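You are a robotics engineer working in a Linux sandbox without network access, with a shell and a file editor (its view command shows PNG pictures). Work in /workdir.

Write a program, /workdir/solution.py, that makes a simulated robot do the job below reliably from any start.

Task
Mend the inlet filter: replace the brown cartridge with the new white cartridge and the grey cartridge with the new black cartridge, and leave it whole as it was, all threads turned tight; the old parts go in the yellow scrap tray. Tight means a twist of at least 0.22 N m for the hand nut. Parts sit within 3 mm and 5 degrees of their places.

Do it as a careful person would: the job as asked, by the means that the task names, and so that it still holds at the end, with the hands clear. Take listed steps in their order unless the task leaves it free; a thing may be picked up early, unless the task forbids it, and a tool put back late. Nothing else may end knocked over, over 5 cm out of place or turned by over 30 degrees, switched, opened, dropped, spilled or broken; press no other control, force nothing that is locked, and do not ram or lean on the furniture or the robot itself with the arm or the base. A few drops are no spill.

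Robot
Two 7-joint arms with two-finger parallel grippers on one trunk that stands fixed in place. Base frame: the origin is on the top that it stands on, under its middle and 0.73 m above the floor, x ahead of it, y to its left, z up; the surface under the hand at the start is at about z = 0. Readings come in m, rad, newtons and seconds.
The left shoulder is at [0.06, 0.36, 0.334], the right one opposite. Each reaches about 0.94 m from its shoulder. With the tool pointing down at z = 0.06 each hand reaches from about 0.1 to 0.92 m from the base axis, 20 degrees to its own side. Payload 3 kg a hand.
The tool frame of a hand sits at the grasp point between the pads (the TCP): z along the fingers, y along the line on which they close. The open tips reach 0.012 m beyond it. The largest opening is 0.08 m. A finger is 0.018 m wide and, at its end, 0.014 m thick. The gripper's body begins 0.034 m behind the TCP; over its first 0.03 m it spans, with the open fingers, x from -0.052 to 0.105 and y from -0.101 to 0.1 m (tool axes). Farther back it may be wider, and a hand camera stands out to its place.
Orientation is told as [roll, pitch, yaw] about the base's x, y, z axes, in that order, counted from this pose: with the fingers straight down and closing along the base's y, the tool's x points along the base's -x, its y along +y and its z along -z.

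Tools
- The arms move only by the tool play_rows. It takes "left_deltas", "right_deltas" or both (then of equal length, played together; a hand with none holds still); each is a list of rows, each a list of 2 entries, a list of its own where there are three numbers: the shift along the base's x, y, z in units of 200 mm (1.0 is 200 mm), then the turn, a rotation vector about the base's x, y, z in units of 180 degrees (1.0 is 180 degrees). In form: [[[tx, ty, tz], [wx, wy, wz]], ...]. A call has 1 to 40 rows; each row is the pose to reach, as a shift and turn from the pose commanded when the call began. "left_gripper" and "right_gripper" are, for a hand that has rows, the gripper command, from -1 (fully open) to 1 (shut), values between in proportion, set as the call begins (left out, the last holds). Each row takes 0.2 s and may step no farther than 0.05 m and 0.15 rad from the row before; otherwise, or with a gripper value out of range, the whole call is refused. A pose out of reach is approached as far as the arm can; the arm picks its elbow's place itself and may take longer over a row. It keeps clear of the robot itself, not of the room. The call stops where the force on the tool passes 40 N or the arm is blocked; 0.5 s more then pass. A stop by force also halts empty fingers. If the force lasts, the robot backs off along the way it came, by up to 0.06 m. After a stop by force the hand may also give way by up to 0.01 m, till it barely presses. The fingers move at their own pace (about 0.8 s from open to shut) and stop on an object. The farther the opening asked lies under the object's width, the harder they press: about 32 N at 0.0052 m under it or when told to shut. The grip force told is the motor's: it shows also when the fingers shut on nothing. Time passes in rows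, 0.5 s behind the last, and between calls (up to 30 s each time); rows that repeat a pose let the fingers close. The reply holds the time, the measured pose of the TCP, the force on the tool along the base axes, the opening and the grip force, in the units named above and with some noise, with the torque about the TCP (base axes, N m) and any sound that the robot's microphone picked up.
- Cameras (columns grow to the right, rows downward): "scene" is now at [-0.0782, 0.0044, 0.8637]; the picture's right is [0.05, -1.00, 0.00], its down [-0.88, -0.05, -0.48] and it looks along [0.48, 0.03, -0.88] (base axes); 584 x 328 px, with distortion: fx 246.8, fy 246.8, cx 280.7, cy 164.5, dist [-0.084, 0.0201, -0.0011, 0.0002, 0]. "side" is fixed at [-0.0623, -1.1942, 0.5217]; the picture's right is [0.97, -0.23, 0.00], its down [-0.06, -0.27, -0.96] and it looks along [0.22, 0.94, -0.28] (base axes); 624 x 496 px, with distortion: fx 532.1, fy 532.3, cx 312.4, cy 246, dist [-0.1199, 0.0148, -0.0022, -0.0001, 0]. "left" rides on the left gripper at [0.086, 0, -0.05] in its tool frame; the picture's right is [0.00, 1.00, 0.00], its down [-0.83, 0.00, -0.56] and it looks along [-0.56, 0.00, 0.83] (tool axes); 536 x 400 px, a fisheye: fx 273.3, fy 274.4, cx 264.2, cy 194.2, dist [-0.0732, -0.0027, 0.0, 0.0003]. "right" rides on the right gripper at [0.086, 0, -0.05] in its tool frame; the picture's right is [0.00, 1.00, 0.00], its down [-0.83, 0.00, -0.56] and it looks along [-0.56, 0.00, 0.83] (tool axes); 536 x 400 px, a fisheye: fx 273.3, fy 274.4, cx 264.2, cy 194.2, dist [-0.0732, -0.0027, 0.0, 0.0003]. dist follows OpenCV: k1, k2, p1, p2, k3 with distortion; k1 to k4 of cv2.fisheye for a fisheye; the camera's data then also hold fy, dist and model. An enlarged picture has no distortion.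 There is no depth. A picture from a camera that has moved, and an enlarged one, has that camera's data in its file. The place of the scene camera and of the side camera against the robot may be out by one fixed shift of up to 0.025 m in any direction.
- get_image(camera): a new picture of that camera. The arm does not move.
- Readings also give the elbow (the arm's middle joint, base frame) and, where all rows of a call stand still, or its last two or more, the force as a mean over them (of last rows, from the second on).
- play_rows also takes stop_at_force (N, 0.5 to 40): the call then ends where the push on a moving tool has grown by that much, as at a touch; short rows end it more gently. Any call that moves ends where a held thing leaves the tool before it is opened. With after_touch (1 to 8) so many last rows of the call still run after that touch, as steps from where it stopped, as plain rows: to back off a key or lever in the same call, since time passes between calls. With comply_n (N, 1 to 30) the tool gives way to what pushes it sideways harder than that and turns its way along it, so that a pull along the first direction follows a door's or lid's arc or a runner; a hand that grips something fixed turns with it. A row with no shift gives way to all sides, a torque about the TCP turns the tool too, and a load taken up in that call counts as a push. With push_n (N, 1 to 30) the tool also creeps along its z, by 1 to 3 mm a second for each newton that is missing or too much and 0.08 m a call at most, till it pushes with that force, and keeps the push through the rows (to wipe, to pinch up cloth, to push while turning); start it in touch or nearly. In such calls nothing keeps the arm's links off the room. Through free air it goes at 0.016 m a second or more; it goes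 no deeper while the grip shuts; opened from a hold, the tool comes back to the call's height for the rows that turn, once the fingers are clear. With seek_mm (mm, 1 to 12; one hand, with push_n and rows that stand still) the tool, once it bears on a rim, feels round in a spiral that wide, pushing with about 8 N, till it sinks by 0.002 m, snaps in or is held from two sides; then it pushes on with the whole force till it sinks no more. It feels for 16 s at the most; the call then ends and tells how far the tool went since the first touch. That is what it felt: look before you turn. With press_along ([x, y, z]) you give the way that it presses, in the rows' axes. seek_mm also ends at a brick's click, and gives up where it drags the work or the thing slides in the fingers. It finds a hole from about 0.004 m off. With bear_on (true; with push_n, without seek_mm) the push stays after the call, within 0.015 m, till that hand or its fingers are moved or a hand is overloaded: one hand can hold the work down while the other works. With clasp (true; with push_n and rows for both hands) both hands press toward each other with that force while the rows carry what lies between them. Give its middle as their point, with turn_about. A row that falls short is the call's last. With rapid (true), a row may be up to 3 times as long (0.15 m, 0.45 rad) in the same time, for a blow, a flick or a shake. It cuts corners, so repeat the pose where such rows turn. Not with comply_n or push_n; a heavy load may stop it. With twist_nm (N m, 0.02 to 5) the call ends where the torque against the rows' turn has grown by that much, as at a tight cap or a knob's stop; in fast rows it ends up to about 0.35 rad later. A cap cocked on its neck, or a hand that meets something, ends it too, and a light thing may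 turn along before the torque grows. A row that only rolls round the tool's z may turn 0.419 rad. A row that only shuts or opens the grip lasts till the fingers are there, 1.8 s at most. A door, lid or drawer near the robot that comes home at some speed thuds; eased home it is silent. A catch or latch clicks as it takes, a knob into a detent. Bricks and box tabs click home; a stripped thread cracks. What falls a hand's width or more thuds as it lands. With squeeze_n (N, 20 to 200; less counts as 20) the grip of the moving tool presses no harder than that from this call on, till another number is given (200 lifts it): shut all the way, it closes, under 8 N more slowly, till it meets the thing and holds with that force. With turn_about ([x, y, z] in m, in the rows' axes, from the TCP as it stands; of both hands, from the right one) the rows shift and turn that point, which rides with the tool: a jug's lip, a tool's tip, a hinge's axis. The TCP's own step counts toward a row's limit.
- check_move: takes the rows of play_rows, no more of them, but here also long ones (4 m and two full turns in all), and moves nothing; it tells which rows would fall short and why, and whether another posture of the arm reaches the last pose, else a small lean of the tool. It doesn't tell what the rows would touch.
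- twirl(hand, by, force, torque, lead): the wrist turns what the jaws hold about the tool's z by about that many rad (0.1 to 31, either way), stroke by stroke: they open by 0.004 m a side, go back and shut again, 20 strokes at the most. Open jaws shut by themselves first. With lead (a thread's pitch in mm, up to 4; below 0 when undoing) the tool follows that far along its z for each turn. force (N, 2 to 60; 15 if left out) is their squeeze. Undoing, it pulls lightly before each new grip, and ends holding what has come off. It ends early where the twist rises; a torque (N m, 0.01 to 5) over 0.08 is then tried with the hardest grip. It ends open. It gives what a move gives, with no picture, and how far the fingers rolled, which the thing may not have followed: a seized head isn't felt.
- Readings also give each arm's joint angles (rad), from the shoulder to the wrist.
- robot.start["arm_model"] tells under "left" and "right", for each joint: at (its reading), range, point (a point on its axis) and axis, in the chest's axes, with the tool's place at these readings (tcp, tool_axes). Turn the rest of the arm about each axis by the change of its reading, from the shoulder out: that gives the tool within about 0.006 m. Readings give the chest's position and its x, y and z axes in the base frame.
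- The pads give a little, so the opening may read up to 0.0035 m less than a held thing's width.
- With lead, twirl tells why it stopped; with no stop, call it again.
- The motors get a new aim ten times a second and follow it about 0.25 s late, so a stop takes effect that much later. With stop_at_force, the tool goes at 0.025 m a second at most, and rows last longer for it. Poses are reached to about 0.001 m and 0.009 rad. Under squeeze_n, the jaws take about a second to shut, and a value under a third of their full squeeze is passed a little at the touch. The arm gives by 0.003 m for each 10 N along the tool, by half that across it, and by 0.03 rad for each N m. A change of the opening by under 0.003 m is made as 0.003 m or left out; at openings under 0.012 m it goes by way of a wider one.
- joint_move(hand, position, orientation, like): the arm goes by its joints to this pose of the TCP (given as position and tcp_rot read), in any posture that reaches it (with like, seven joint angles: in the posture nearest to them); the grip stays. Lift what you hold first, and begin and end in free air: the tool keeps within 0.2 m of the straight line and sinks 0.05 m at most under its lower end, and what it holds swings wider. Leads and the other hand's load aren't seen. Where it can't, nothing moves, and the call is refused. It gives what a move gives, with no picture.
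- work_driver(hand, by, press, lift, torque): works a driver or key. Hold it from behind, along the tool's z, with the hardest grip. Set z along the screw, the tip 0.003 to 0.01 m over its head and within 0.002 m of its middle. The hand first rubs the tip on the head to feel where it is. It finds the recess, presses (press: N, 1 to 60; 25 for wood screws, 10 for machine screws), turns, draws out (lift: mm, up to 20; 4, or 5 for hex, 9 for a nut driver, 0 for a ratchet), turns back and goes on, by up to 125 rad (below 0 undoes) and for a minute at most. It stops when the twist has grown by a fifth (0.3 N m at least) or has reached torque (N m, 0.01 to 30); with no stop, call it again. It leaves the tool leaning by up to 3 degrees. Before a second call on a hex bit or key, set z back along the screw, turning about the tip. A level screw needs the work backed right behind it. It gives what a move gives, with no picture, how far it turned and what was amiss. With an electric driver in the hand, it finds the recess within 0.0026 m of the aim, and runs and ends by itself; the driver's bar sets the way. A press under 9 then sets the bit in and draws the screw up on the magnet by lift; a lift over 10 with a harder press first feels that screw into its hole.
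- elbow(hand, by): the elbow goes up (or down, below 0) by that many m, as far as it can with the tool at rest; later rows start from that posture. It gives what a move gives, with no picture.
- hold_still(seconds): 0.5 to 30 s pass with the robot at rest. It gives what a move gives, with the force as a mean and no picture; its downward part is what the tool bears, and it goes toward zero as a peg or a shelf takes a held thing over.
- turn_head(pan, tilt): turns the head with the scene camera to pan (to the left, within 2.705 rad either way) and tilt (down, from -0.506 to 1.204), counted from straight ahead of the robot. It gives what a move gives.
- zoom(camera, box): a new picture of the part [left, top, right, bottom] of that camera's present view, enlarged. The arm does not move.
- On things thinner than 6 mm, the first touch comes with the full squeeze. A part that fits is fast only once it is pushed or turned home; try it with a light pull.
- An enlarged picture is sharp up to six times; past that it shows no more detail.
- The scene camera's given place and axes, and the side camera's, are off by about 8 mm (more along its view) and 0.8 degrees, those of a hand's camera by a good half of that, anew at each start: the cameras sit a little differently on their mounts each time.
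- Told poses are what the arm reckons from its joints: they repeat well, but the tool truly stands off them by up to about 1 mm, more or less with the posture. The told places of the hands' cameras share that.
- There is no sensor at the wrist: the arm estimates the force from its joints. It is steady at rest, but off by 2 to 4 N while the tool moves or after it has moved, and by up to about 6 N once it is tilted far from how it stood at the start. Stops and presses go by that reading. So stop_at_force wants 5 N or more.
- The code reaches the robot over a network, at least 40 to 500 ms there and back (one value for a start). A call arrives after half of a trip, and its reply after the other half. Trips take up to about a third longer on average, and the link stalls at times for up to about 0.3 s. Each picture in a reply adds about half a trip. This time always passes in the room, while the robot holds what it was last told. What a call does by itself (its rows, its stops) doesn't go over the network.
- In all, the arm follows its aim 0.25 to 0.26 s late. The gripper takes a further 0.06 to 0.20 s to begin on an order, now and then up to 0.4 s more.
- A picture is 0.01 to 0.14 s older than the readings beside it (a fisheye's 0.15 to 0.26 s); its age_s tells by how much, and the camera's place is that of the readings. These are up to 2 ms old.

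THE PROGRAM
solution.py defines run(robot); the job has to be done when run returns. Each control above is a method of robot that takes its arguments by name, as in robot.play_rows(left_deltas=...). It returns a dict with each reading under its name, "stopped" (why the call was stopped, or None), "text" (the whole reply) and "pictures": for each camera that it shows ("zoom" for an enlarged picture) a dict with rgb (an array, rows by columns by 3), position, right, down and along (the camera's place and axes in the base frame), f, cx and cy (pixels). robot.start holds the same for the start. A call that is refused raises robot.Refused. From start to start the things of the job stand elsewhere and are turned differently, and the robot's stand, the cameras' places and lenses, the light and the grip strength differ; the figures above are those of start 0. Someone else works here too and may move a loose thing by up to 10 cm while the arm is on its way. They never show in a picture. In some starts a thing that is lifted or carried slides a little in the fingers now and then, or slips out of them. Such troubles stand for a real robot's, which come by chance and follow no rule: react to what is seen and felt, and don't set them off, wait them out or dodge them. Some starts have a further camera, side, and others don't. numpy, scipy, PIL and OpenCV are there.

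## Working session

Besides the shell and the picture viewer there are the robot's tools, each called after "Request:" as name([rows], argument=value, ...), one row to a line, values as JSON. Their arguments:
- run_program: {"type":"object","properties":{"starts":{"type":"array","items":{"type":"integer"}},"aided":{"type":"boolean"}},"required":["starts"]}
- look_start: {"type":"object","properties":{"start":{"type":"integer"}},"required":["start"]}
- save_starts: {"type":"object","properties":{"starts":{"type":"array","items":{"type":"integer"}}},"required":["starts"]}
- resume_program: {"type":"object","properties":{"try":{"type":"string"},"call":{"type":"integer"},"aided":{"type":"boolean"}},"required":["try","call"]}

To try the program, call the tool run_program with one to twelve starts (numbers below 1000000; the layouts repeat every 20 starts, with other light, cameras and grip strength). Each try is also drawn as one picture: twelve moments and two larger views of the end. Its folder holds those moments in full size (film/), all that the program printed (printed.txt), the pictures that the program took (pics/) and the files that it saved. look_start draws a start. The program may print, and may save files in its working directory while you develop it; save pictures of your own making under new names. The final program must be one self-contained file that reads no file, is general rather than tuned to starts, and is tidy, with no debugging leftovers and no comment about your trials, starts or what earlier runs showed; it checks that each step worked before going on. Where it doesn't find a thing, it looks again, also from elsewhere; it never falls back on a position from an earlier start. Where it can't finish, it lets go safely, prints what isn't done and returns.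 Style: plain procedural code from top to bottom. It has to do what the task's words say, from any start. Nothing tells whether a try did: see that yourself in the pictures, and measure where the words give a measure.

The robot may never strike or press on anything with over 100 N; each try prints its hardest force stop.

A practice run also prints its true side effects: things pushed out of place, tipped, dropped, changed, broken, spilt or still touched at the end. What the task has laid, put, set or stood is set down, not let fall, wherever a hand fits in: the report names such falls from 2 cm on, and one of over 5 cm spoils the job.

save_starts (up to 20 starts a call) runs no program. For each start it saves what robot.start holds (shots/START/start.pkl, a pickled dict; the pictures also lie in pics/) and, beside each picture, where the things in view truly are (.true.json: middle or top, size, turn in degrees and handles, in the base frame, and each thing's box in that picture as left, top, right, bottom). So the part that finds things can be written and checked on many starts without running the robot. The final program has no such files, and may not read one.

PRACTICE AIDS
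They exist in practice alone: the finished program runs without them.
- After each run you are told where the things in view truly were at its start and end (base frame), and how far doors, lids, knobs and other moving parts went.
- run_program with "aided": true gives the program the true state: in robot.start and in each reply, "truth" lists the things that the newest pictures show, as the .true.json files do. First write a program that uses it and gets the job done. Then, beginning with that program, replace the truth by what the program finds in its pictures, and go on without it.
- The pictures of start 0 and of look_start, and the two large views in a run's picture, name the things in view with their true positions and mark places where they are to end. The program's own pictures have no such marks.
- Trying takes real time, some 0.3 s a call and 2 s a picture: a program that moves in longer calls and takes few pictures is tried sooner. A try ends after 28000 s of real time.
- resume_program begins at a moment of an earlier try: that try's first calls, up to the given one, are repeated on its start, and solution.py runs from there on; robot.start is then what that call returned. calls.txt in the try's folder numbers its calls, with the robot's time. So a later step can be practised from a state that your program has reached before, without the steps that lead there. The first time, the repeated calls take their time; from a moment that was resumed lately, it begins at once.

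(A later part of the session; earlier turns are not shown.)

```bash
cd /workdir && cat dev/wrap.py dev/inject.py mk.sh mki.sh dev/ed.py; tail -60 runs/026_start2/log.txt
```

```text
# ---- development wrapper: logs calls and the truth
import pickle as _pk, sys as _sys, time as _tm, builtins as _b, traceback as _tb
_LOG=open('log.txt','w')
def print(*a,**k):
    _b.print(*a,file=_LOG,flush=True)
    if a and isinstance(a[0],str) and a[0].startswith(('The ','Stopped')): _b.print(*a)
class _Spy:
    def __init__(s,r): s.r=r; s.start=r.start; s.Refused=r.Refused; s.n=0; s.T={}; s.job=None
    def __getattr__(s,name):
        def f(**k):
            fr=_sys._getframe(1); names=[]; g=fr
            while g and len(names)<5: names.append(g.f_code.co_name); g=g.f_back
            s.job=job=fr.f_locals.get('job',s.job)
            out=getattr(s.r,name)(**k); s.n+=1
            if out.get('stopped') and name!='twirl': print('      #%d stop in %s: %s'%(s.n,'<'.join(names),out['stopped'][:110]),out.get('time'),out.get('left_position'),out.get('left_force'),out.get('left_grip_width'))
            if name=='check_move' and 'short' in out['text']: print('      #%d'%s.n,out['text'][:200])
            snd=[l for l in out['text'].split('\n') if 'sound' in l or 'hear' in l]
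            if snd: print('      #%d'%s.n,snd)
            if name in('get_image','zoom'):
                st={a:b for a,b in vars(job).items() if a not in('robot',)}; st['now']={a:b for a,b in st['now'].items() if a not in('pictures','truth')}
                _pk.dump(dict(state=st,by=names,truth=out.get('truth'),pic=list(out['pictures'].values())[0]),open('s%03d.pkl'%s.n,'wb'))
                print('      #%d picture by %s'%(s.n,names[1]))
                for t in out.get('truth') or []:
                    if t['name'] in PARTS or t['name'] in('yellow scrap tray','filter head','filter leaflet'):
                        c=np.array(t['centre']); o=s.T.get(t['name']); v=np.r_[c*1000,t.get('tilt',0)]
                        if t['name']==job.held:
                            p=np.array(job.now['left_position'])
                            print('        true held',np.round(((c-p)*1000)@Rotation.from_euler('z',job.pose[1],degrees=True).as_matrix(),1),'tilt',t.get('tilt'))
                        elif o is not None and np.abs(o-v).max()>1.5: print('        true',t['name'],v.round(),'was',o.round())
                        s.T[t['name']]=v
            return out
        return f
_run=run
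def run(robot):
    t=_tm.process_time()
    try: _run(_Spy(robot))
    except Exception:
        print(_tb.format_exc()); _b.print('CRASH',_tb.format_exc()[-200:])
    print('cpu',_tm.process_time()-t)

# ---- development: spoil the parking of some parts, to practise the recovery
_set_down=set_down; _todo=dict(PLAN)
def set_down(job,lean,next_lean):
    name=job.held; how=_todo.pop(name,None)
    if how is None: return _set_down(job,lean,next_lean)
    print('INJECT',name,how)
    if how=='flip':
        _set_down(job,lean,next_lean)
        for k in range(2):
            locate(job,name)
            if k==0: job.fallen[name]=-UP
            if name in job.fallen: right_part(job,name,next_lean)
        forget_loose(job,name); raise Slipped('injected flip')
    dx,dy,z,h,l=how
    p=at_height(job.rod+[dx,dy,0],z); move(job,raised_to(job.pose,0.22),(at_height(p,0.22),h,l),(p,h,l))
    release(job); raise Slipped('injected drop')
cd /workdir; cat core.py dev/wrap.py > solution.py; python3 -m py_compile solution.py
cd /workdir; (cat core.py; echo; echo "PLAN=$1"; cat dev/inject.py dev/wrap.py) > solution.py; python3 -m py_compile solution.py
import re
s=open('/workdir/core.py').read()
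def rep(a,b):
    global s
    assert s.count(a)==1,(s.count(a),a)
    s=s.replace(a,b)
def func(name,new):
    global s
    m=re.search(r'^def %s\([^\n]*\n(?:(?:[ \t][^\n]*)?\n)*'%name,s,re.M)
    assert m,name
    s=s[:m.start()]+(new.strip('\n')+'\n\n\n' if new.strip() else '')+s[m.end():]
def before(name,new):
    global s
    i=s.index('\ndef %s('%name)+1
    s=s[:i]+new.strip('\n')+'\n\n\n'+s[i:]
def save(): open('/workdir/core.py','w').write(s.rstrip('\n')+'\n')
   grip hand nut 419.1 [0.3289, 0.1355, 0.0284] 0.0336 36.2
   park hand nut [0.301 0.158 0.03 ] (230, 52)
   carry [58, 58, 55] [210, 218, 230]
      #98 picture by survey
        true hand nut [301. 154.  29.  90.] was [329. 135.  23. 180.]
   tray namespace(centre=array([ 0.34130809, -0.24721589,  0.016     ]), angle=np.float64(89.89162921328942))
   spot white cartridge 0.012 [0.41  0.273 0.034] 0.96
   spot black cartridge 0.012 [0.313 0.285 0.034] 0.71
      #102 picture by look_closely
   spot lying hand nut 0.02 [0.302 0.155 0.028] 50 0.84
   right hand nut [0.2992 0.1511 0.0305] (np.float64(50.0), 52) [-0.64278761 -0.76604444  0.        ] -30
   grip hand nut 468.7 [0.299, 0.1508, 0.0307] 0.0324 36.4
   park hand nut [0.275 0.109 0.031] (50, -30)
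   carry [60, 60, 55] [50, 50, 50]
      #117 picture by survey
        true hand nut [276. 110.  23.   0.] was [301. 154.  29.  90.]
   tray namespace(centre=array([ 0.34211111, -0.24718934,  0.016     ]), angle=np.float64(89.75589290208752))
   spot white cartridge 0.012 [0.41  0.273 0.034] 0.95
   spot black cartridge 0.012 [0.313 0.285 0.034] 0.71
   spot hand nut 0.012 [0.277 0.109 0.034] 0.92
      #121 picture by look_closely
   nut middle 185.98047 182.93945
   pick hand nut [0.2758 0.1106 0.028 ] (130, 15)
      #125 picture by pick_up
   grip hand nut 523.3 [0.2759, 0.1105, 0.0282] 0.0334 36.3
   park hand nut [0.275 0.109 0.028] (130, 15)
   carry [58, 53] [130, 130]
      #137 picture by look_closely
        true hand nut [275. 108.  23.   0.] was [276. 110.  23.   0.]
   nut middle 203.26074 200.99023
   pick hand nut [0.2755 0.1087 0.028 ] (130, 0)
      #141 picture by pick_up
   grip hand nut 559.5 [0.2753, 0.1088, 0.0285] 0.0334 36.2
   park hand nut [0.275 0.109 0.028] (130, np.float64(0.0))
   carry [58, 53] [130, 130]
STEP filter lid board 569.1
   unwound [0.38, 0.1002, 0.45] [-0.002, 0.002, 0.002] [0.154, -0.52, 0.422, 2.234, 0.211, 1.393, 0.489]
Traceback (most recent call last):
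  File "solution.py", line 1450, in run
    try: _run(_Spy(robot))
         ~~~~^^^^^^^^^^^^^
  File "solution.py", line 1385, in run
    transfer(job, *steps[0])
    ~~~~~~~~^^^^^^^^^^^^^^^^
  File "solution.py", line 1343, in transfer
    view = take_stock(job)
  File "solution.py", line 829, in take_stock
    view = survey(job)
  File "solution.py", line 739, in survey
    travel(job, (np.array([x, y, 0.36]), 180 if y < 0.1 else 160, 28))
    ~~~~~~^^^^^^^^^^^^^^^^^^^^^^^^^^^^^^^^^^^^^^^^^^^^^^^^^^^^^^^^^^^^
  File "solution.py", line 368, in travel
    for leg in route(job, goal):
               ~~~~~^^^^^^^^^^^
  File "solution.py", line 354, in route
    return [start, end, goal]
            ^^^^^
UnboundLocalError: cannot access local variable 'start' where it is not associated with a value

cpu 22.799783336999997
```

```bash
cd /workdir && sed -n 520,960p core.py
```

```text
        shifts, growths = (np.linspace(-span, span, 2 * int(span / pixel + 1.5) + 1) for span in (reach, grow))
        tries = np.stack(np.meshgrid(shifts, shifts, growths), -1).reshape(-1, 3)
        index = np.round(tries @ terms.T / step).astype(int) + half
        best = np.argmax(np.sqrt(edge)[each, index].sum(1))
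        window = index[best][:, None] + np.arange(-5, 6)
        peak = window[each, np.take_along_axis(edge, window, 1).argmax(1)]
        low, mid, high = (edge[each, peak + k] for k in (-1, 0, 1))
        found = (peak - half + np.clip(0.5 * (high - low) / np.maximum(2 * mid - low - high, 1e-6), -1, 1)) * step
        change = tries[best]
        for _ in range(8):
            weight = 1 / np.sqrt(1 + ((found - terms @ change) / (0.4 * pixel)) ** 2)
            change = np.linalg.lstsq(terms * weight[:, None], found * weight, rcond=None)[0]
        good = np.abs(found - terms @ change) < 0.7 * pixel
        points = centre + (radius + found)[:, None] * spokes
        centre[:2] += change[:2]
        radius += change[2]
    return centre, radius, good.mean(), points[good]


def coloured_band(name):
    """Between which shares of its radius a part's face has its colour: the strainer is mesh inside a ring."""
    return (0.89, 0.97) if name == STRAINER else (0.47, 0.83)


def colour_share(view, name, top):
    """How much of the part's top face, taken to be at this place, has the part's colour."""
    rings = np.array([circle(top, PARTS[name].radius * share) for share in np.linspace(*coloured_band(name), 3)])
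    return matches(view, sample(view, rings), PARTS[name].colour).mean()


def edge_directions(colours, free, blur):
    """How the edges of a picture run: the doubled angle of their normals as complex numbers, of size up to 1."""
    smooth = cv2.GaussianBlur(np.log(colours + 10), (0, 0), blur)
    slope = np.gradient(smooth, axis=0) + 1j * np.gradient(smooth, axis=1)
    power = (np.abs(slope) ** 2).sum(-1)
    usual = np.median(power[free]) if free.any() else 0.0
    return (slope ** 2).sum(-1) / (power + 4 * usual + 1e-9) * free


def mean_over(values, kernel, weights=1.0):
    return cv2.filter2D(values.astype(np.float32), -1, (kernel * weights / kernel.sum()).astype(np.float32), borderType=cv2.BORDER_CONSTANT)


def spot_upright(view, name, near, half_x, half_y, allowed=None):
    """Search a level patch for the part's round top face. Gives its place and a score from 0 to 1."""
    part, cell = PARTS[name], 0.001
    points = grid(near, half_x + 0.03, half_y + 0.03, cell)
    blur = max(1.0, 0.8 * (view["at"][2] - near[2]) / view["f"] / cell)
    x, y = np.mgrid[-30:31, -30:31] * cell
    distance, doubled = np.hypot(x, y), 2 * np.arctan2(y, x)

    def roundness(radius, drop=0.0):
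        lines = edge_directions(sample(view, points - drop * UP), sample(view, points - drop * UP, "free") > 0.99, blur)
        ring = np.exp(-((distance - radius) / cell) ** 2)
        return np.maximum(0, mean_over(lines.real, ring, np.cos(doubled)) + mean_over(lines.imag, ring, np.sin(doubled)))

    if name == SLEEVE:
        foot = np.maximum(roundness(*clearest_circle(name)), roundness(part.radius, part.height))
        score = np.sqrt(roundness(part.radius) * foot)
    else:
        score = roundness(part.radius) if name == NUT else 0.7 * roundness(part.radius) + 0.3 * roundness(0.0065)
    face = (distance > coloured_band(name)[0] * part.radius) & (distance < coloured_band(name)[1] * part.radius)
    plane = points - clearest_circle(name)[1] * UP
    score *= mean_over(matches(view, sample(view, plane), part.colour) & (sample(view, plane, "free") > 0.99), face)
    score *= (np.abs(points[..., 0] - near[0]) < half_x) & (np.abs(points[..., 1] - near[1]) < half_y)
    if allowed is not None:
        score *= allowed(points)
    best = np.unravel_index(np.argmax(score), score.shape)
    return points[best], score[best]


def outline_match(view, name, centres, angle):
    """How well the picture's edges follow the outline of a part that lies at these places, along an angle."""
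    part, axis = PARTS[name], direction(angle)
    across = np.cross(axis, view["at"] - centres)[:, None]
    across /= np.linalg.norm(across, axis=-1, keepdims=True)
    facing, turns = np.cross(across, axis), np.linspace(0.25, np.pi - 0.25, 7)[:, None]
    arc = part.radius * (np.cos(turns) * across + np.sin(turns) * facing)
    along = np.linspace(-0.4, 0.4, 7)[:, None] * part.height * axis
    edges = [edge for end in (1, -1) for edge in (arc + end * part.height / 2 * axis, along + end * part.radius * across)]
    pixels = to_pixels(view, centres[:, None, None] + np.stack(edges, 1))
    step = np.gradient(pixels[..., 1] + 1j * pixels[..., 0], axis=-1)
    where = np.clip(np.round(pixels).astype(int), 0, np.array(view["free"].shape[::-1]) - 1)
    match = -(view["edges"][where[..., 1], where[..., 0]] * np.conj(step / np.abs(step)) ** 2).real.mean(-1)
    return np.sqrt(np.maximum(match, 0)).mean(-1) ** 2


def spot_lying(view, name, near, half_x, half_y, allowed):
    """Search a level patch for the part on its side. Gives its middle, the angle of its axis and a score."""
    part, distance = PARTS[name], view["at"][2] - near[2]
    view = dict(view, edges=edge_directions(view["rgb"].astype(np.float32), view["free"] > 0, 1.2))
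    cell = 1.5 * distance / view["f"]
    points = grid(near, half_x, half_y, cell)
    coloured = matches(view, sample(view, points), part.colour + [(-0.5, 0), (-0.03, 0.03), (-0.03, 0.03)])
    share = cv2.blur((coloured & (sample(view, points, "free") > 0.99)).astype(np.float32), (int(0.012 / cell) | 1,) * 2)
    likely = (share > 0.5) & allowed(points)
    if not likely.any():
        return near, 0.0, 0.0
    centres, angles = points[likely], np.arange(0, 180, 10)
    scores = np.array([outline_match(view, name, centres, angle) for angle in angles]) * share[likely]
    turn, place = np.unravel_index(np.argmax(scores), scores.shape)
    centres, angles = grid(centres[place], 1.5 * cell, 1.5 * cell, cell / 3).reshape(-1, 3), angles[turn] + np.arange(-8, 9, 2)
    scores = np.array([outline_match(view, name, centres, angle) for angle in angles]) * share[likely][place]
    turn, place = np.unravel_index(np.argmax(scores), scores.shape)
    return centres[place], angles[turn], scores[turn, place]


def red_patch(view, near, half):
    """The middle of the nut's outline at about the height of near, or None."""
    points = grid(near, half, half, 0.0005 if half < 0.1 else 0.001)
    red = matches(view, sample(view, points), PARTS[NUT].colour) & (sample(view, points, "free") > 0.99)
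    for patch in blobs(red):
        centre, _, size = box_round(points[patch])
        if 0.028 < size[0] and size[1] < 0.052:
            return points[patch].mean(0)
    return None


def clearest_circle(name):
    """Radius, and depth under the top face, of the edge that shows best from above."""
    part = PARTS[name]
    return (part.radius - 0.003, part.height) if name == SLEEVE else (part.radius, 0.0)


def measure_top(view, name, near, half=0.02):
    """The middle of a part's upper face, seen from about straight above; None if it is not there."""
    top, score = spot_upright(view, name, near, half, half)
    if score < (0.5 if name == NUT else 0.3):
        return None
    if name == NUT:
        top = red_patch(view, top - 0.002 * UP, 0.03)
        return None if top is None else at_height(top, near[2])
    radius, drop = clearest_circle(name)
    centre, found, share, _ = fit_rim(view, top - drop * UP, radius, 0.002)
    return centre + drop * UP if share > 0.5 and abs(found - radius) < (0.003 if name == SLEEVE else 0.002) else None


def upside_down(view, name, top):
    """Only the nut and the lid have ends that differ: the nut's hole shows, or the lid's rim lies lower."""
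    if name == LID:
        print("   lid rim", fit_rim(view, top, PARTS[LID].radius, 0.002)[1:3])
        return fit_rim(view, top, PARTS[LID].radius, 0.002)[1] < 0.0266
    middle, face = (np.median(sample(view, circle(top, radius)[None])[..., 0]) for radius in (0.0025, 0.011))
    if name == NUT: print("   nut middle", middle, face)
    return name == NUT and middle < 0.7 * face


def camera_over(point, z, heading, lean=LEAN):
    """The pose, at a height, that has the camera straight above a point."""
    return (at_height(point - tool_axes(heading, lean) @ CAMERA_IN_TOOL, z), heading, lean)


def find_board(view):
    """The grey board under the filter: middle, angle and size."""
    points = grid(np.array([0.33, 0.0, BOARD_TOP]), 0.35, 0.6, 0.002)
    colours = cv2.GaussianBlur(sample(view, points), (0, 0), 1.0)
    patches = blobs(matches(view, colours, BOARD_COLOUR) & (sample(view, points, "free") > 0.99))
    if not patches:
        return None
    centre, angle, size = box_round(points[patches[0]])
    return SimpleNamespace(centre=centre, angle=angle, size=size) if 0.2 < size[0] < 0.4 and size[1] > 0.5 else None


def find_leaflet(view, board):
    """How far behind the board's middle the leaflet's foot is, and its right and left ends."""
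    ahead, aside = np.arange(board.size[0] / 2 + 0.01, board.size[0] / 2 + 0.11, 0.002), np.arange(-0.45, 0.45, 0.005)
    points = (at_height(board.centre, 0.003) + ahead[:, None, None] * direction(board.angle)
              + aside[None, :, None] * direction(board.angle + 90))
    paper = matches(view, sample(view, points), PAPER_COLOUR) & (sample(view, points, "free") > 0.99)
    wide = paper.sum(1) > 20
    if not wide.any():
        return board.size[0] / 2 + 0.01, -0.45, 0.45
    first = np.argmax(wide)
    ends = aside[paper[first + 8:first + 25].sum(0) > 4] if paper[first + 8:first + 25].any() else aside
    middle = (ends.min() + ends.max()) / 2
    half = max(0.22, 0.43 - np.ptp(ends) / 2, np.ptp(ends) / 2)
    return ahead[first] - 0.004, middle - half, middle + half


def find_tray(view, near, half, parts_in_it=0):
    """Fit the tray's outline to the yellow in the picture; None if it does not fit."""
    free = view["free"] > 0
    yellow = matches(view, cv2.GaussianBlur(view["rgb"].astype(np.float32), (0, 0), 0.8), TRAY_COLOUR) & free
    points = grid(at_height(near, TRAY_RIM), half, half, 0.002)
    worth = np.where(yellow, 1.0, -0.7) * free

    def covered(guess):
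        mask = np.zeros(free.shape, np.uint8)
        centre = at_height(guess, TRAY_RIM)
        paint(mask, view, np.vstack([outline(rectangle(centre, guess[2] * 500, TRAY_SIZE)),
                                     outline(rectangle(at_height(centre, BOARD_TOP), guess[2] * 500, TRAY_SIZE - 0.006))]), 1)
        return mask > 0

    best = None
    patches = cv2.dilate((sample(dict(view, yellow=yellow), points, "yellow") > 0.5).astype(np.uint8), np.ones((3, 3)))
    for patch in blobs(patches)[:3]:
        centre, angle, _ = box_round(points[patch])
        for turn in (90, 0):
            guess = np.r_[centre[:2], (angle + turn) / 500]
            fit = minimize(lambda guess: -worth[covered(guess)].sum(), guess, method="Nelder-Mead",
                           options={"initial_simplex": guess + np.vstack([np.zeros(3), 0.012 * np.eye(3)]), "xatol": 3e-4, "fatol": 5})
            inside = covered(fit.x)
            around = (cv2.dilate(inside.astype(np.uint8), np.ones((15, 15))) > 0) & ~inside & free
            merit = yellow[inside].sum() / max(free[inside].sum(), 1) - 2 * yellow[around].sum() / max(around.sum(), 1)
            if free[inside].sum() > 0.25 * inside.sum() and merit > 0.72 - 0.13 * parts_in_it and (best is None or merit > best[0]):
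                best = (merit, SimpleNamespace(centre=at_height(fit.x, TRAY_FLOOR), angle=fit.x[2] * 500))


# ---------------------------------------------------------------- finding things

SURVEY_POINTS = [(0.36, 0.05), (0.36, 0.2), (0.36, -0.12), (0.28, 0.0), (0.44, 0.05)]


def survey(job, number=0):
    """A picture of the whole board from high up."""
    x, y = SURVEY_POINTS[number % len(SURVEY_POINTS)]
    if has_strayed(job):
        unwind(job)
    travel(job, (np.array([x, y, 0.36]), 180 if y < 0.1 else 160, 28))
    set_opening(job, 0.08)
    return look(job)


def open_ground(job, name, points, ruled_out):
    """Where a loose part can lie: clear of the leaflet, the robot, the filter and the other parts."""
    ground = gap_to_leaflet(job, points * [1, 1, 0]) > 0.008
    others = [(*top[:2], PARTS[other].radius, 0) for other, top in job.loose.items() if other != name]
    for x, y, radius, _ in ROBOT_POSTS + [(*job.rod[:2], 0.031, 0)] + others + [(*place[:2], 0.01, 0) for place in ruled_out]:
        ground &= np.hypot(points[..., 0] - x, points[..., 1] - y) > radius + 0.008
    return ground


def without_known_things(job, view, name):
    """The picture with the filter and the other parts masked out."""
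    free = view["free"].copy()
    top = max([0.046] + [PARTS[other].seat for other in job.stack])
    paint(free, view, np.vstack([circle(at_height(job.rod, z), 0.031) for z in (BOARD_TOP, top)]), 0)
    for other, place in job.loose.items():
        if other != name:
            paint(free, view, rims(other, place - PARTS[other].height / 2 * UP), 0)
    return dict(view, free=cv2.erode(free, np.ones((3, 3), np.uint8)))


def note_loose(job, name, centre, axis):
    """Note a loose part by its highest point and, unless it stands upright, by the way that its top end points."""
    if on_its_side(axis):
        axis = direction(heading_of(axis))
        job.fallen[name] = axis
    else:
        axis = UP
        job.fallen.pop(name, None)
    job.loose[name] = at_height(centre, floor_at(job, centre) + 2 * half_height(name, axis))


def forget_loose(job, name):
    job.loose.pop(name, None)
    job.fallen.pop(name, None)


def spot_loose(job, view, name, near=None, half=0.12, upright=True, lying=False, ruled_out=()):
    """Look for a loose part near a place, or all over the bench, and note it if it is seen."""
    if near is None:
        near, half = job.board.centre, 0.48
    part, floor, view = PARTS[name], floor_at(job, near), without_known_things(job, view, name)

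    def allowed(points):
        return open_ground(job, name, points, ruled_out)

    place, score, axis, height = near, 0.0, UP, part.height
    if upright:
        place, score = spot_upright(view, name, at_height(near, floor + height), min(half, 0.3), half, allowed)
        print("   spot", name, half, np.round(place, 3), round(float(score), 2))
    if lying and score < 0.7:
        centre, angle, match = spot_lying(view, name, at_height(near, floor + part.radius), min(half, 0.3), half, allowed)
        print("   spot lying", name, half, np.round(centre, 3), angle, round(float(match), 2))
        if match > max(0.38 if upright else 0.52, score + 0.1):
            place, score, axis, height = centre, match, direction(angle), part.radius
            axis = axis if axis @ job.fallen.get(name, axis) >= 0 else -axis
    if score > 0.3:
        share = (floor_at(job, place) + height - view["at"][2]) / (place[2] - view["at"][2])
        note_loose(job, name, view["at"] + (place - view["at"]) * share, axis)
    return score > 0.3


def follow_tray(job, view):
    """Note where the tray is now; what lies in it has moved along. Tells whether it was seen."""
    inside = [name for name, top in job.loose.items() if in_tray(job, top)]
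    tray = find_tray(view, job.tray.centre, 0.22, len(inside))
    print("   tray", tray)
    if tray is not None:
        turn = (tray.angle - job.tray.angle + 90) % 180 - 90
        if np.linalg.norm(tray.centre - job.tray.centre) > 0.006 or abs(turn) > 6:
            for name in inside:
                job.loose[name] = tray.centre + Rotation.from_euler("z", turn, degrees=True).apply(job.loose[name] - job.tray.centre)
            job.tray = tray
    return tray is not None


def shows_in_tray(job, view, name):
    """Whether the part's noted place is in the tray and hides the tray's yellow there."""
    top = job.loose.get(name)
    if top is None or not in_tray(job, top):
        return False
    return matches(view, sample(view, circle(top, 0.5 * PARTS[name].radius)[None]), TRAY_COLOUR).mean() < 0.35


def take_stock(job):
    """Look over the board and bring the notes of the tray and the loose parts up to date."""
    view = survey(job)
    follow_tray(job, view)
    job.felt = []
    for name, top in list(job.loose.items()):
        if name not in job.fallen and not shows_in_tray(job, view, name) and not spot_loose(job, view, name, top, 0.012):
            spot_loose(job, view, name, top)
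    return view


def note_board(job, view):
    board = find_board(view)
    if board is not None:
        job.leaflet, job.board = find_leaflet(view, board), board
    return board is not None


def find_filter(job):
    """Find the board and, by its red nut, the filter."""
    for number in range(len(SURVEY_POINTS)):
        view = survey(job, number)
        middle = grid(np.array([0.3, 0.0, BOARD_TOP]), 0.1, 0.25, 0.01)
        job.grey = view["grey"] = np.median(sample(view, middle).reshape(-1, 3), axis=0)
        nut = red_patch(view, at_height(job.board.centre, PARTS[NUT].seat - 0.006), 0.1) if note_board(job, view) else None
        if nut is not None:
            job.rod = at_height(nut, ROD_TOP)
            return
    raise Stuck("the filter was not found")


def find_supplies(job):
    """Find the tray and the new cartridges."""
    for number in range(len(SURVEY_POINTS)):
        view = survey(job, number)
        if number == 0:
            note_board(job, view)
        job.tray = job.tray or find_tray(view, job.board.centre, 0.45)
        for name in (WHITE, BLACK):
            if name not in job.loose:
                spot_loose(job, view, name)
        if job.tray and len(job.loose) == 2:
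            return
    raise Stuck("the tray and the new cartridges were not all found")


def calibrate(job):
    """Find how the camera sits on the hand from views of the lid's rim, and with it the rod's place."""
    rim_z, views = PARTS[LID].seat - 0.001, []

    def misses(guess):
        out = [guess[:3] / 0.006, guess[3:6] / 0.006, [(guess[8] - PARTS[LID].radius + 0.0001) / 0.0002]]
        for picture, rays in views:
            view = mounted(picture, guess[:6])
            ways = rays @ view["axes"].T
            points = view["at"] + ways * (rim_z - view["at"][2]) / ways[:, 2:]
            out.append((np.linalg.norm(points[:, :2] - guess[6:8], axis=1) - guess[8]) / 0.0003 / np.sqrt(len(rays) / 2))
        return np.concatenate(out)

    for count, (heading, lean, z) in enumerate([(170, 50, 0.3), (190, 50, 0.21), (140, 50, 0.21), (100, 35, 0.27), (60, 50, 0.21),
                                                (90, 50, 0.21), (120, 50, 0.25), (160, 35, 0.24), (100, 50, 0.3)]):
        travel(job, camera_over(job.rod, z, heading, lean))
        view = look(job)
        nut = red_patch(view, at_height(job.rod, PARTS[NUT].seat - 0.002), 0.06)
        if nut is None:
            continue
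        guess = view["at"] + (nut - view["at"]) * (rim_z - view["at"][2]) / (nut[2] - view["at"][2])
        _, _, share, points = fit_rim(view, guess, PARTS[LID].radius, 0.003, 0.002)
        if share > 0.6:
            views.append((view, (points - view["at"]) @ view["axes"]))
            fit = least_squares(misses, np.r_[job.mount, job.rod[:2], PARTS[LID].radius], x_scale=1e-3).x
            job.mount, job.rod = fit[:6], at_height(fit[6:8], ROD_TOP)
        if len(views) >= 6:
            print("   calibrated", np.round(fit * 1000, 2))
            return
    raise Stuck("the filter's lid could not be measured")


def look_closely(job, name):
    """Look straight down on a loose part and bring its note up to date. Tells whether it was seen."""
    for _ in range(3):
        near = job.loose[name]
        pose = viewpoint(job, near)
        if pose is None:
            break
        travel(job, pose)
        view = look(job)
        top = measure_top(view, name, at_height(near, floor_at(job, near) + PARTS[name].height), 0.012)
        if top is not None:
            note_loose(job, name, top, UP)
            if upside_down(view, name, top):
                job.fallen[name] = -UP
            return True
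        if spot_loose(job, view, name, near, 0.02, upright=False, lying=True):
            return True
        if not spot_loose(job, view, name, near, lying=True):
            break
    return False


def locate(job, name):
    """Find a loose part: where it was noted, else anywhere on the bench, from one place after another."""
    ruled_out = []
    for number in range(2 * len(SURVEY_POINTS)):
        if name in job.loose:
            noted = job.loose[name]
            if look_closely(job, name):
                return job.loose[name]
            ruled_out += [noted] * (number > 0)
            forget_loose(job, name)
        spot_loose(job, survey(job, number // 2), name, lying=True, ruled_out=ruled_out)
    raise Stuck("the %s was not found" % name)


def viewpoint(job, top):
    """A pose with the camera straight above a point, as low as there is room; None if there is none."""
    posts = obstacles(job)
    for z in np.arange(top[2] + 0.045, 0.33, 0.03):
        poses = [camera_over(top, z, heading, lean) for lean in (LEAN, 25)
                 for heading in sorted(range(0, 280, 20), key=lambda h: abs(h - (job.pose[1] + bearing(top)) / 2))]
        ranked = [(0.0, pose) for pose in poses if within_reach(pose) and clearance(job, column_points(pose, 0.08), posts) > 0.015]
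        pose = first_reachable(job, ranked[::2], 0.0)
        if pose is not None:
            return pose
    return None


def height_on_rod(job, view, name):
    part = PARTS[name]
    if name == NUT:
        return None if red_patch(view, at_height(job.rod, part.seat), 0.035) is None else part.seat
    tip, radius, share, _ = fit_rim(view, job.rod - 0.001 * UP, 0.005, 0.003, 0.0004)
    if share > 0.6:
        job.rod = at_height(tip, ROD_TOP)
```

```bash
cd /workdir && sed -n 960,1400p core.py
```

```text
        job.rod = at_height(tip, ROD_TOP)
    # The sleeve and the lid can catch on the step that centres them; the other parts on the rod's shoulder.
    wide = name in (SLEEVE, LID)
    for z in [part.seat] + [part.seat + 0.006] * wide + [ROD_SHOULDER + part.height] * (name != SLEEVE):
        top, rim, fits, _ = fit_rim(view, at_height(job.rod, z), part.radius, 0.002, 0.0008)
        print("   rod", name, z, np.round(tip * 1000, 1), round(radius * 1000, 2), round(share, 2), "top", np.round((top - tip)[:2] * 1000, 1), round(rim * 1000, 2), round(fits, 2), round(colour_share(view, name, top), 2))
        if fits > 0.45 and abs(rim - part.radius) < (0.0007 if wide else 0.002) and (name == SLEEVE or colour_share(view, name, top) > 0.6):
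            return z
    return None


def look_at_rod(job, name):
    """Look down the rod and note where it is. Gives the height of this part if it is the top one there, else None."""
    for z, turn in ((0.18, 0), (0.19, 25), (0.2, 0)):
        travel(job, camera_over(job.rod, z + 0.02 * (name == NUT), job.rod_heading + turn))
        height = height_on_rod(job, look(job), name)
        if height is not None:
            return height
    return None


def in_hand(job):
    """Where the held part's axis is from the grasp point, with the tool leaning as at the grip."""
    radius, drop = clearest_circle(job.held)
    point = measured(job)[0]
    centre, found, share, _ = fit_rim(look(job), point + (job.depth - drop) * UP, radius, 0.004, 0.0015)
    offset = (centre - point) * [1, 1, 0] @ Rotation.from_euler("z", job.pose[1], degrees=True).as_matrix()
    print("   in hand", job.held, np.round(offset[:2] * 1000, 2), round((found - radius) * 1000, 2), round(share, 2), job.now["left_grip_width"], job.now["left_grip_force"])
    return offset


# ---------------------------------------------------------------- the steps

def stow_right_arm(job):
    start = measured(job, "right")
    for goal in (at_height(start[0], 0.45), np.array([0.45, -0.58, 0.45])):
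        count = int(np.linalg.norm(goal - start[0]) / 0.035) + 1
        targets = [(start[0] + (goal - start[0]) * k / count, start[1]) for k in range(1, count + 1)]
        job.now = job.robot.play_rows(right_deltas=rows_from(start, targets))
        start = measured(job, "right")
    if start[0][1] > -0.5:
        raise Stuck("the right arm could not be moved aside")


def lean_for(name):
    return 0 if name == NUT else LEAN


def grip_point(name, top):
    return top - PARTS[name].depth * UP


def wide_for(name):
    return 2 * PARTS[name].radius + 0.016


def choose_rod_heading(job):
    point = at_height(job.rod, PARTS[WHITE].seat)
    posts = obstacles(job, without=job.stack)
    posts = posts[np.hypot(*(posts[:, :2] - job.rod[:2]).T) > 0.001]
    ranked = ranked_poses(job, point, [LEAN], 0.07, posts, 0.03)
    ranked.sort(key=lambda entry: -entry[0] + 1e-4 * abs(entry[1][1] - 100))
    if not ranked:
        raise Stuck("there is no room for the hand at the filter")
    job.rod_heading = ranked[0][1][1]


def tray_poses(job, name, depth, grip_lean, side, posts):
    """Ranked poses that lay a part in one half of the tray; a leaning hand leans less there, to clear the rim."""
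    part, ranked = PARTS[name], []
    top = job.tray.centre + side * 0.034 * direction(job.tray.angle)
    if any(np.linalg.norm((other - top)[:2]) < 2 * part.radius + 0.004 for other in job.loose.values()):
        return []
    for tilt in (8, 14, 20) if grip_lean > 40 else (0,):
        z = TRAY_FLOOR + (part.height - depth) * np.cos(np.radians(tilt)) + part.radius * np.sin(np.radians(tilt)) + 0.001
        ranked += [(merit - 2e-4 * tilt, pose)
                   for merit, pose in ranked_poses(job, at_height(top, z), [grip_lean - tilt], 2 * part.radius + 0.007, posts)]
    return sorted(ranked, key=lambda entry: -entry[0])


def work_to_come(job, name):
    """For each grip still to come, the poses that would do: their merits and the hand's low points."""
    choices = [[(0.02, (at_height(job.rod, PARTS[WHITE].seat), job.rod_heading, LEAN))]]
    for other, top in job.loose.items():
        if other not in (name, GREY, BROWN):
            posts = obstacles(job, without=[name, other] + (job.stack if other in (WHITE, BLACK) else []))
            choices.append(ranked_poses(job, grip_point(other, top), [lean_for(other)], wide_for(other), posts)
                           or ranked_poses(job, grip_point(other, top), [0], wide_for(other), posts))
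    if BROWN in job.stack:
        choices += [tray_poses(job, BROWN, 0.002, LEAN, side, obstacles(job, without=[name] + job.stack)) for side in (1, -1)]
    return [(np.array([merit for merit, _ in ranked[:12]]), np.array([hand_points(pose, 0.07)[::2] for _, pose in ranked[:12]]))
            for ranked in choices if ranked]


def turning_poses(job, name, centre, axis, posts):
    """Ranked poses to grip a fallen part so that a change of lean gives it a quarter turn towards upright."""
    part = PARTS[name]
    along = part.height / 2 - min(0.006, part.height - 0.0155)
    if not on_its_side(axis):
        return ranked_poses(job, centre + along * UP, list(QUARTER_TURN), wide_for(name), posts)
    ranked = [entry for lean in QUARTER_TURN
              for entry in ranked_poses(job, centre + along * axis + 0.002 * UP, [lean], wide_for(name), posts,
                                        headings=heading_of(axis) + 180 * (lean > 0) + np.array([-360, 0, 360]))]
    return sorted(ranked, key=lambda entry: -entry[0])


def free_spots(job, lean, next_lean):
    """Ranked poses to set the held part down on the board, out of the way of the work still to come."""
    name, part, board = job.held, PARTS[job.held], job.board
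    posts, work = obstacles(job, without=[name]), work_to_come(job, name)
    offset, axis = held_place(job, (np.zeros(3), 0, lean))
    z, upright = BOARD_TOP + half_height(name, axis) - offset[2], not on_its_side(axis)
    radius = part.radius if upright else np.hypot(part.radius, part.height / 2 + abs(offset[0]))
    spots = []
    for ahead in np.linspace(-1, 1, 9) * (board.size[0] / 2 - radius - 0.016):
        for aside in np.linspace(-1, 1, 25) * (board.size[1] / 2 - radius - 0.02):
            spot = board.centre + ahead * direction(board.angle) + aside * direction(board.angle + 90)
            room = gap_to_posts(spot, posts) - radius
            if room > 0.012 and not in_tray(job, spot):
                post = np.array([(*spot[:2], radius, BOARD_TOP + part.height)])
                loss = sum(merits.max() - np.minimum(merits, gaps_to_posts(points, post).min(1)).max() for merits, points in work)
                spots.append((0.3 * min(room, 0.03) - loss - 0.01 * np.linalg.norm((spot - job.rod)[:2]), spot))
    found = []
    for worth, spot in sorted(spots, key=lambda entry: -entry[0]):
        if len(found) >= 6 and worth + 0.015 < found[0][0]:
            break
        ranked = [(merit - 3e-5 * abs(pose[1] - job.pose[1]), pose)
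                  for merit, pose in ranked_poses(job, at_height(spot, z), [lean], job.opening + 0.018, posts)]
        for merit, pose in sorted(ranked, key=lambda entry: -entry[0])[:1 if upright else None]:
            if upright:
                later = ranked_poses(job, grip_point(name, spot + part.height * UP), [next_lean], wide_for(name), posts)
            else:
                later = turning_poses(job, name, *held_place(job, pose), posts)
            if later:
                found = sorted(found + [(worth + min(merit, later[0][0]), pose)], key=lambda entry: -entry[0])
                break
    return found


def set_down(job, lean, next_lean):
    """Set the held part on a free place of the board, where a hand at the next lean can take it again."""
    name = job.held
    pose = first_reachable(job, free_spots(job, lean, next_lean), 0.04)
    if pose is None:
        raise Slipped("there is no free place for it on the board")
    print("   park", name, np.round(pose[0], 3), pose[1:])
    travel(job, shifted(pose, 0.025 * UP))
    if feel_to(job, pose[0][2] + 0.0005) > 0.011:
        job.felt.append((*pose[0][:2], 0.04, 0.035))
        raise Slipped("something is in the way on the board")
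    note_loose(job, name, *held_place(job, pose))
    release(job)
    move(job, shifted(pose, 0.045 * UP))


def close_on(job, name, pose, centre, axis):
    """Go down round a loose part, grip it and lift it."""
    if feel_to(job, pose[0][2], 10) > 0.004:
        job.blocked.append(pose)
        raise Slipped("the hand met something on its way down")
    grip(job, name, centre, axis)
    forget_loose(job, name)
    move(job, shifted(pose, 0.03 * UP))


def right_part(job, name, next_lean):
    """Give a fallen part a quarter turn towards upright; where there is no room for that, move it to a free place."""
    part, axis, posts = PARTS[name], job.fallen[name], obstacles(job, without=[name])
    centre = job.loose[name] - half_height(name, axis) * UP
    pose, opening = first_reachable(job, turning_poses(job, name, centre, axis, posts), 0.04), wide_for(name)
    lean = pose and QUARTER_TURN[pose[2]]
    if on_its_side(axis):
        both_ways = heading_of(axis) + np.arange(-360, 541, 180)
        grips = [(centre + higher * UP, width + 0.016, headings) for higher in (0.002, 0.008)
                 for width, headings in ((2 * part.radius, both_ways), (part.height, both_ways + 90)) if width < 0.06]
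    else:
        grips = [(job.loose[name] + higher * UP, opening, range(-20, 300, 10)) for higher in (-0.004, 0.002)]
    for point, width, headings in grips:
        if pose is None:
            pose = first_reachable(job, ranked_poses(job, point, [0, 15, -15, 30], width, posts, headings=headings), 0.04)
            opening, lean = width, pose and pose[2]
    if pose is None:
        raise Stuck("there is no room for the hand at the %s" % name)
    print("   right", name, np.round(pose[0], 4), pose[1:], axis, lean)
    travel(job, shifted(pose, 0.045 * UP))
    set_opening(job, opening)
    close_on(job, name, pose, centre, axis)
    set_down(job, lean, next_lean)


def pick_up(job, name, leans):
    """Take a loose part with the hand at one of these leans.

    A part that cannot be got at so, or that does not lie flat on the open board, is first moved to a free place.
    """
    for _ in range(8):
        set_opening(job, 0.08)
        top = locate(job, name)
        if name in job.fallen:
            right_part(job, name, leans[0])
            take_stock(job)
            continue
        posts = obstacles(job, without=[name])
        flat = within(job.board, job.board.size - 2 * PARTS[name].radius, top) and np.linalg.norm((top - job.rod)[:2]) > 0.08
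        pose = first_reachable(job, ranked_poses(job, grip_point(name, top), leans, wide_for(name), posts), 0.04) if flat else None
        direct = pose is not None
        for higher in (0.0, 0.004, 0.008):
            point = grip_point(name, top) + higher * UP
            pose = pose or first_reachable(job, ranked_poses(job, point, [0, 15, 30, LEAN], wide_for(name), posts), 0.04)
        if pose is None:
            raise Stuck("there is no room for the hand at the %s" % name)
        print("   pick", name, np.round(pose[0], 4), pose[1:])
        travel(job, shifted(pose, 0.04 * UP))
        set_opening(job, wide_for(name))
        view = look(job)
        if pose[2] == LEAN and name != NUT:
            again = measure_top(view, name, top, 0.006)
            if again is None:
                continue
            job.loose[name] = again
            pose = shifted(pose, again - top)
            move(job, shifted(pose, 0.03 * UP))
        elif colour_share(view, name, top) < 0.6:
            continue
        close_on(job, name, pose, job.loose[name] - PARTS[name].height / 2 * UP, UP)
        if direct:
            return
        set_down(job, pose[2], leans[0])
    raise Slipped("it could not be taken")


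def take_off(job, name):
    """Lift the top part off the rod."""
    part = PARTS[name]
    set_opening(job, wide_for(name))
    z = look_at_rod(job, name)
    if z is None:
        raise Slipped("it does not show on the rod")
    pose = (grip_point(name, at_height(job.rod, z)), job.rod_heading, LEAN)
    move(job, raised_to(pose, max(0.18, pose[0][2] + 0.02)))
    if feel_to(job, pose[0][2], 10) > 0.002:
        raise Slipped("the hand met something on its way down")
    grip(job, name, at_height(job.rod, z - part.height / 2))
    job.stack.remove(name)
    if feel_to(job, ROD_TOP + part.height - job.depth + 0.016, 15) > 0.004:
        raise Slipped("it did not come off the rod")


def put_on(job, name):
    """Thread the held part on the rod and lower it to its seat, feeling round wherever it catches."""
    part = PARTS[name]
    above = (at_height(job.rod, ROD_TOP + part.height - job.depth + 0.016), job.rod_heading, LEAN)
    offset = in_hand(job) if name == SLEEVE else None
    travel(job, above)
    offset = in_hand(job) if offset is None else offset
    aim = job.rod - Rotation.from_euler("z", job.rod_heading, degrees=True).apply(offset)
    z, near_seat = above[0][2] - 0.005, 0
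    for nudge in np.vstack([np.zeros((2, 3)), circle(np.zeros(3), 0.0007, 4), circle(np.zeros(3), 0.0013, 6)]):
        move(job, (at_height(aim + nudge, z), job.rod_heading, LEAN))
        left = feel_to(job, part.seat - job.depth + 0.0005)
        print("   left", round(left * 1000, 1), job.now["left_force"])
        # A part that has slid in the fingers reaches its seat early.
        near_seat += left < 0.012
        if left < 0.002 or near_seat > 5:
            break
        z = job.pose[0][2] + 0.004
    if left >= 0.012:
        raise Slipped("it does not go on the rod")
    release(job)
    job.stack.append(name)
    move(job, raised_to(job.pose, 0.18))
    if look_at_rod(job, name) != part.seat:
        raise Slipped("it is not on its seat")


def scrap(job, name):
    """Lay the held part in the tray, beside what is there."""
    for _ in range(3):
        tray = job.tray
        ranked = [entry for side in (1, -1) for entry in tray_poses(job, name, job.depth, job.grip_lean, side, obstacles(job))]
        pose = first_reachable(job, sorted(ranked, key=lambda entry: -entry[0]), 0.05)
        if pose is None:
            raise Slipped("there is no room for the hand at the tray")
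        print("   scrap", name, np.round(pose[0], 3), pose[1:], job.tray)
        travel(job, shifted(pose, 0.05 * UP))
        if not follow_tray(job, look(job)):
            raise Slipped("the tray is not under it")
        if job.tray is tray:
            break
    else:
        raise Slipped("the tray keeps moving")
    if feel_to(job, pose[0][2], 10) > 0.011:
        raise Slipped("something is in the way at the tray")
    release(job, 0.008)
    job.loose[name] = at_height(pose[0], TRAY_FLOOR + PARTS[name].height)
    move(job, shifted(pose, 0.06 * UP))
    view = look(job)
    follow_tray(job, view)
    if not shows_in_tray(job, view, name):
        raise Slipped("it does not show in the tray")


def nut_pose(job, z):
    return (at_height(job.rod, z), 10 * round(bearing(job.rod) / 10), 0)


def twirl(job, **options):
    take_reading(job, job.robot.twirl(hand="left", **options))
    x, wrist = job.aim[1][:, 0], bearing(job.pose[0]) + np.degrees(job.now["left_joint angles"][6])
    job.pose = (job.pose[0], wrist + (heading_of(x) - wrist + 180) % 360 - 180, 0)
    job.opening = job.now["left_grip_width"]
    print("   twirl", job.now["stopped"], job.now.get("fingers rolled"), np.round(job.pose[0] * 1000, 1), job.pose[1:], job.opening, job.now["left_force"], job.now["left_wrist_torque"])
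    return job.now["stopped"] or ""


def undo_nut(job):
    part = PARTS[NUT]
    set_opening(job, wide_for(NUT))
    pose = nut_pose(job, part.seat - part.depth)
    travel(job, shifted(pose, 0.03 * UP))
    if feel_to(job, pose[0][2], 10) > 0.002:
        raise Slipped("the hand met something on its way down")
    for _ in range(5):
        if "come off" in twirl(job, by=-31, lead=-PITCH_MM, force=25, torque=1.0):
            break
    else:
        raise Stuck("the nut does not come off")
    note_held(job, NUT, job.pose[0] + (part.depth - part.height / 2) * UP)
    job.stack.remove(NUT)
    move(job, shifted(job.pose, 0.02 * UP))


def do_up_nut(job):
    """Set the nut on the rod, run it down and tighten it."""
    part = PARTS[NUT]
    pose = nut_pose(job, ROD_TOP + part.height - job.depth + 0.004)
    travel(job, shifted(pose, 0.012 * UP))
    left = feel_to(job, pose[0][2] - 0.014, 6)
    print("   nut down", left, round((measured(job)[0][2] + job.depth - part.height) * 1000, 1), job.now["left_force"])
    job.held, rolled = None, 0.0
    job.stack.append(NUT)
    for _ in range(4):
        stop = twirl(job, by=31, lead=PITCH_MM, force=25, torque=RUN_DOWN_TORQUE)
        rolled += job.now["fingers rolled"]
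        if stop:
            break
    if "torque" not in stop or rolled < LEAST_RUN_DOWN:
        raise Slipped("it did not run down the thread")
    if not any("torque" in twirl(job, by=1.5, lead=PITCH_MM, force=25, torque=TIGHT_TORQUE) for _ in range(2)):
        raise Slipped("it did not get tight")
    move(job, shifted(job.pose, 0.04 * UP))


def clear_hand(job):
    """Lift the hand straight up, and set down what it holds."""
    if job.held and still_held(job):
        over_rod = np.linalg.norm((job.pose[0] - job.rod)[:2]) < 0.03
        z = ROD_TOP + PARTS[job.held].height - job.depth + 0.016 if over_rod else job.pose[0][2] + 0.04
        if z > job.pose[0][2] and feel_to(job, z, 25) > 0.004:
            release(job)
        else:
            set_down(job, job.grip_lean, lean_for(job.held))
    job.held = None
    if job.now["left_grip_width"] < job.opening + 0.004:
        set_opening(job, min(0.08, job.opening + 0.016))
    unwind(job)


def recover(job, name):
    """After a mishap: empty the hand and see whether the part is on the rod. Gives its height there, or None."""
    clear_hand(job)
    set_opening(job, wide_for(name))
    z = look_at_rod(job, name)
    job.stack = [other for other in job.stack if other != name] + [name] * (z is not None)
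    return z


def transfer(job, name, goal):
    """Bring one part to its goal (the board, the tray or the rod), trying again after a mishap."""
    for attempt in range(8):
        try:
            if attempt and recover(job, name) == PARTS[name].seat and goal == "rod" and name != NUT:
                return
            view = take_stock(job)
            if goal == "tray" and shows_in_tray(job, view, name):
                return
            if name not in job.stack:
                pick_up(job, name, [0, 15, 30] if goal == "tray" else [lean_for(name)])
            elif name == NUT:
                undo_nut(job)
            else:
                take_off(job, name)
            if goal == "board":
                set_down(job, job.grip_lean, lean_for(name))
            elif goal == "tray":
                scrap(job, name)
            elif name == NUT:
                do_up_nut(job)
            else:
                put_on(job, name)
            return
        except Slipped as mishap:
            print("The %s: %s. Trying again." % (name, mishap))
    raise Stuck("the %s could not be brought to the %s" % (name, goal))


def run(robot):
    job = SimpleNamespace(robot=robot, now=robot.start, mount=np.zeros(6), grey=None, board=None, leaflet=None, rod=None,
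                          tray=None, loose={}, fallen={}, stack=[BROWN, GREY, STRAINER, ORANGE, SLEEVE, LID, NUT],
                          felt=[], blocked=[], held=None, load=None, opening=0.08, depth=0.0, grip_lean=0, rod_heading=100)
    job.aim = measured(job)
    job.pose = (job.aim[0], 180 + np.degrees(job.now["left_tcp_rot"][2]), 0)
    steps = ([(name, "board") for name in (NUT, LID, SLEEVE, ORANGE, STRAINER)] + [(GREY, "tray"), (BROWN, "tray")]
             + [(name, "rod") for name in (WHITE, BLACK, STRAINER, ORANGE, SLEEVE, LID, NUT)]
             + [(GREY, "tray"), (BROWN, "tray")])
    try:
        stow_right_arm(job)
        find_filter(job)
        calibrate(job)
        find_supplies(job)
        print("   bench", job.board, job.leaflet, job.rod, job.tray)
        choose_rod_heading(job)
        print("   heading", job.rod_heading)
        while steps:
            print("STEP", *steps[0], job.now["time"])
            transfer(job, *steps[0])
            steps.pop(0)
        print("The filter is mended.")
    except (Stuck, Slipped, robot.Refused) as trouble:
        print("Stopped: %s. Not done: %s." % (trouble, "; ".join("%s to the %s" % step for step in steps[:1])))
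        try:
            clear_hand(job)
        except (Stuck, Slipped, robot.Refused):
            print("The hand could not be cleared.")
```

```bash
cd /workdir && head -70 runs/026_start2/log.txt | cut -c1-200
```

```text
      #5 picture by survey
      #7 picture by calibrate
      #9 picture by calibrate
      #11 picture by calibrate
      #13 picture by calibrate
      #15 picture by calibrate
      #17 picture by calibrate
   calibrated [-3.0000e-01  2.5400e+00  4.5000e-01 -1.0000e-01  2.1200e+00 -3.3000e-01
  2.7214e+02 -2.5060e+01  2.7220e+01]
      #20 picture by survey
   spot white cartridge 0.48 [0.41  0.274 0.034] 0.98
   spot black cartridge 0.48 [0.314 0.285 0.034] 0.81
   bench namespace(centre=array([ 0.27407379, -0.02483679,  0.012     ]), angle=-0.3472442626953125, size=array([0.28444321, 0.7144353 ])) (np.float64(0.17022160339355472), np.float64(-0.45), np.float
   heading 110
STEP hand nut board 45.6
      #23 picture by survey
   tray namespace(centre=array([ 0.34153447, -0.24730087,  0.016     ]), angle=np.float64(90.99710961562629))
   spot white cartridge 0.012 [0.41  0.274 0.034] 0.96
   spot black cartridge 0.012 [0.313 0.285 0.034] 0.7
   twirl None -14.137 [272.5 -24.9 160.9] (np.float64(210.1375800238813), 0) 0.0516 [-0.1, 1.3, -0.5] [-0.25, 0.08, -0.28]
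   twirl None -12.566 [272.1 -25.2 163.2] (np.float64(210.30946736242055), 0) 0.0516 [-1.1, 0.4, -0.4] [-0.12, 0.01, -0.27]
   twirl it has come off its thread and is still held -12.566 [272.9 -25.  171.1] (np.float64(210.48135470095986), 0) 0.0336 [-0.1, 1.2, -1.2] [-0.2, 0.12, -0.48]
INJECT hand nut flip
   park hand nut [0.33  0.082 0.028] (210, 0)
   carry [191, 191, 53] [210, 210, 210]
      #38 picture by look_closely
        true hand nut [329.  82.  23.   0.] was [272. -25. 153.   0.]
   nut middle 184.00781 181.50732
   right hand nut [0.3288 0.0824 0.028 ] (90, -30) [-0. -0. -1.] 52
   grip hand nut 292.7 [0.3287, 0.0824, 0.0285] 0.0334 36.1
   park hand nut [0.301 0.158 0.031] (50, 52)
   carry [58, 58, 55] [90, 74, 50]
      #53 picture by look_closely
        true hand nut [303. 159.  29.  90.] was [329.  82.  23.   0.]
   spot lying hand nut 0.02 [0.304 0.16  0.028] 50 0.89
   right hand nut [0.3071 0.1637 0.0305] (np.float64(230.0), 52) [0.64278761 0.76604444 0.        ] -30
   grip hand nut 332.7 [0.3065, 0.1637, 0.0305] 0.0331 36.0
   park hand nut [0.33  0.135 0.03 ] (210, -30)
   carry [60, 60, 55] [230, 222, 210]
The hand nut: injected flip. Trying again.
   unwound [0.3799, 0.1, 0.4496] [0.0, 0.0, 0.004] [0.157, -0.52, 0.421, 2.236, 0.209, 1.393, 0.492]
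      #70 picture by look_at_rod
        true hand nut [329. 135.  23. 180.] was [303. 159.  29.  90.]
      #72 picture by look_at_rod
      #74 picture by look_at_rod
      #77 picture by survey
   tray namespace(centre=array([ 0.34229431, -0.24735144,  0.016     ]), angle=np.float64(90.38686966039315))
   spot white cartridge 0.012 [0.41  0.273 0.034] 0.96
   spot black cartridge 0.012 [0.313 0.285 0.034] 0.72
      #81 picture by survey
   spot hand nut 0.48 [0.329 0.136 0.034] 0.93
      #84 picture by look_closely
   nut middle 14.4453125 181.97852
   right hand nut [0.3287 0.1354 0.028 ] (210, -30) [-0. -0. -1.] 52
   grip hand nut 419.1 [0.3289, 0.1355, 0.0284] 0.0336 36.2
   park hand nut [0.301 0.158 0.03 ] (230, 52)
   carry [58, 58, 55] [210, 218, 230]
      #98 picture by survey
        true hand nut [301. 154.  29.  90.] was [329. 135.  23. 180.]
   tray namespace(centre=array([ 0.34130809, -0.24721589,  0.016     ]), angle=np.float64(89.89162921328942))
   spot white cartridge 0.012 [0.41  0.273 0.034] 0.96
   spot black cartridge 0.012 [0.313 0.285 0.034] 0.71
      #102 picture by look_closely
   spot lying hand nut 0.02 [0.302 0.155 0.028] 50 0.84
   right hand nut [0.2992 0.1511 0.0305] (np.float64(50.0), 52) [-0.64278761 -0.76604444  0.        ] -30
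   grip hand nut 468.7 [0.299, 0.1508, 0.0307] 0.0324 36.4
   park hand nut [0.275 0.109 0.031] (50, -30)
   carry [60, 60, 55] [50, 50, 50]
      #117 picture by survey
        true hand nut [276. 110.  23.   0.] was [301. 154.  29.  90.]
```

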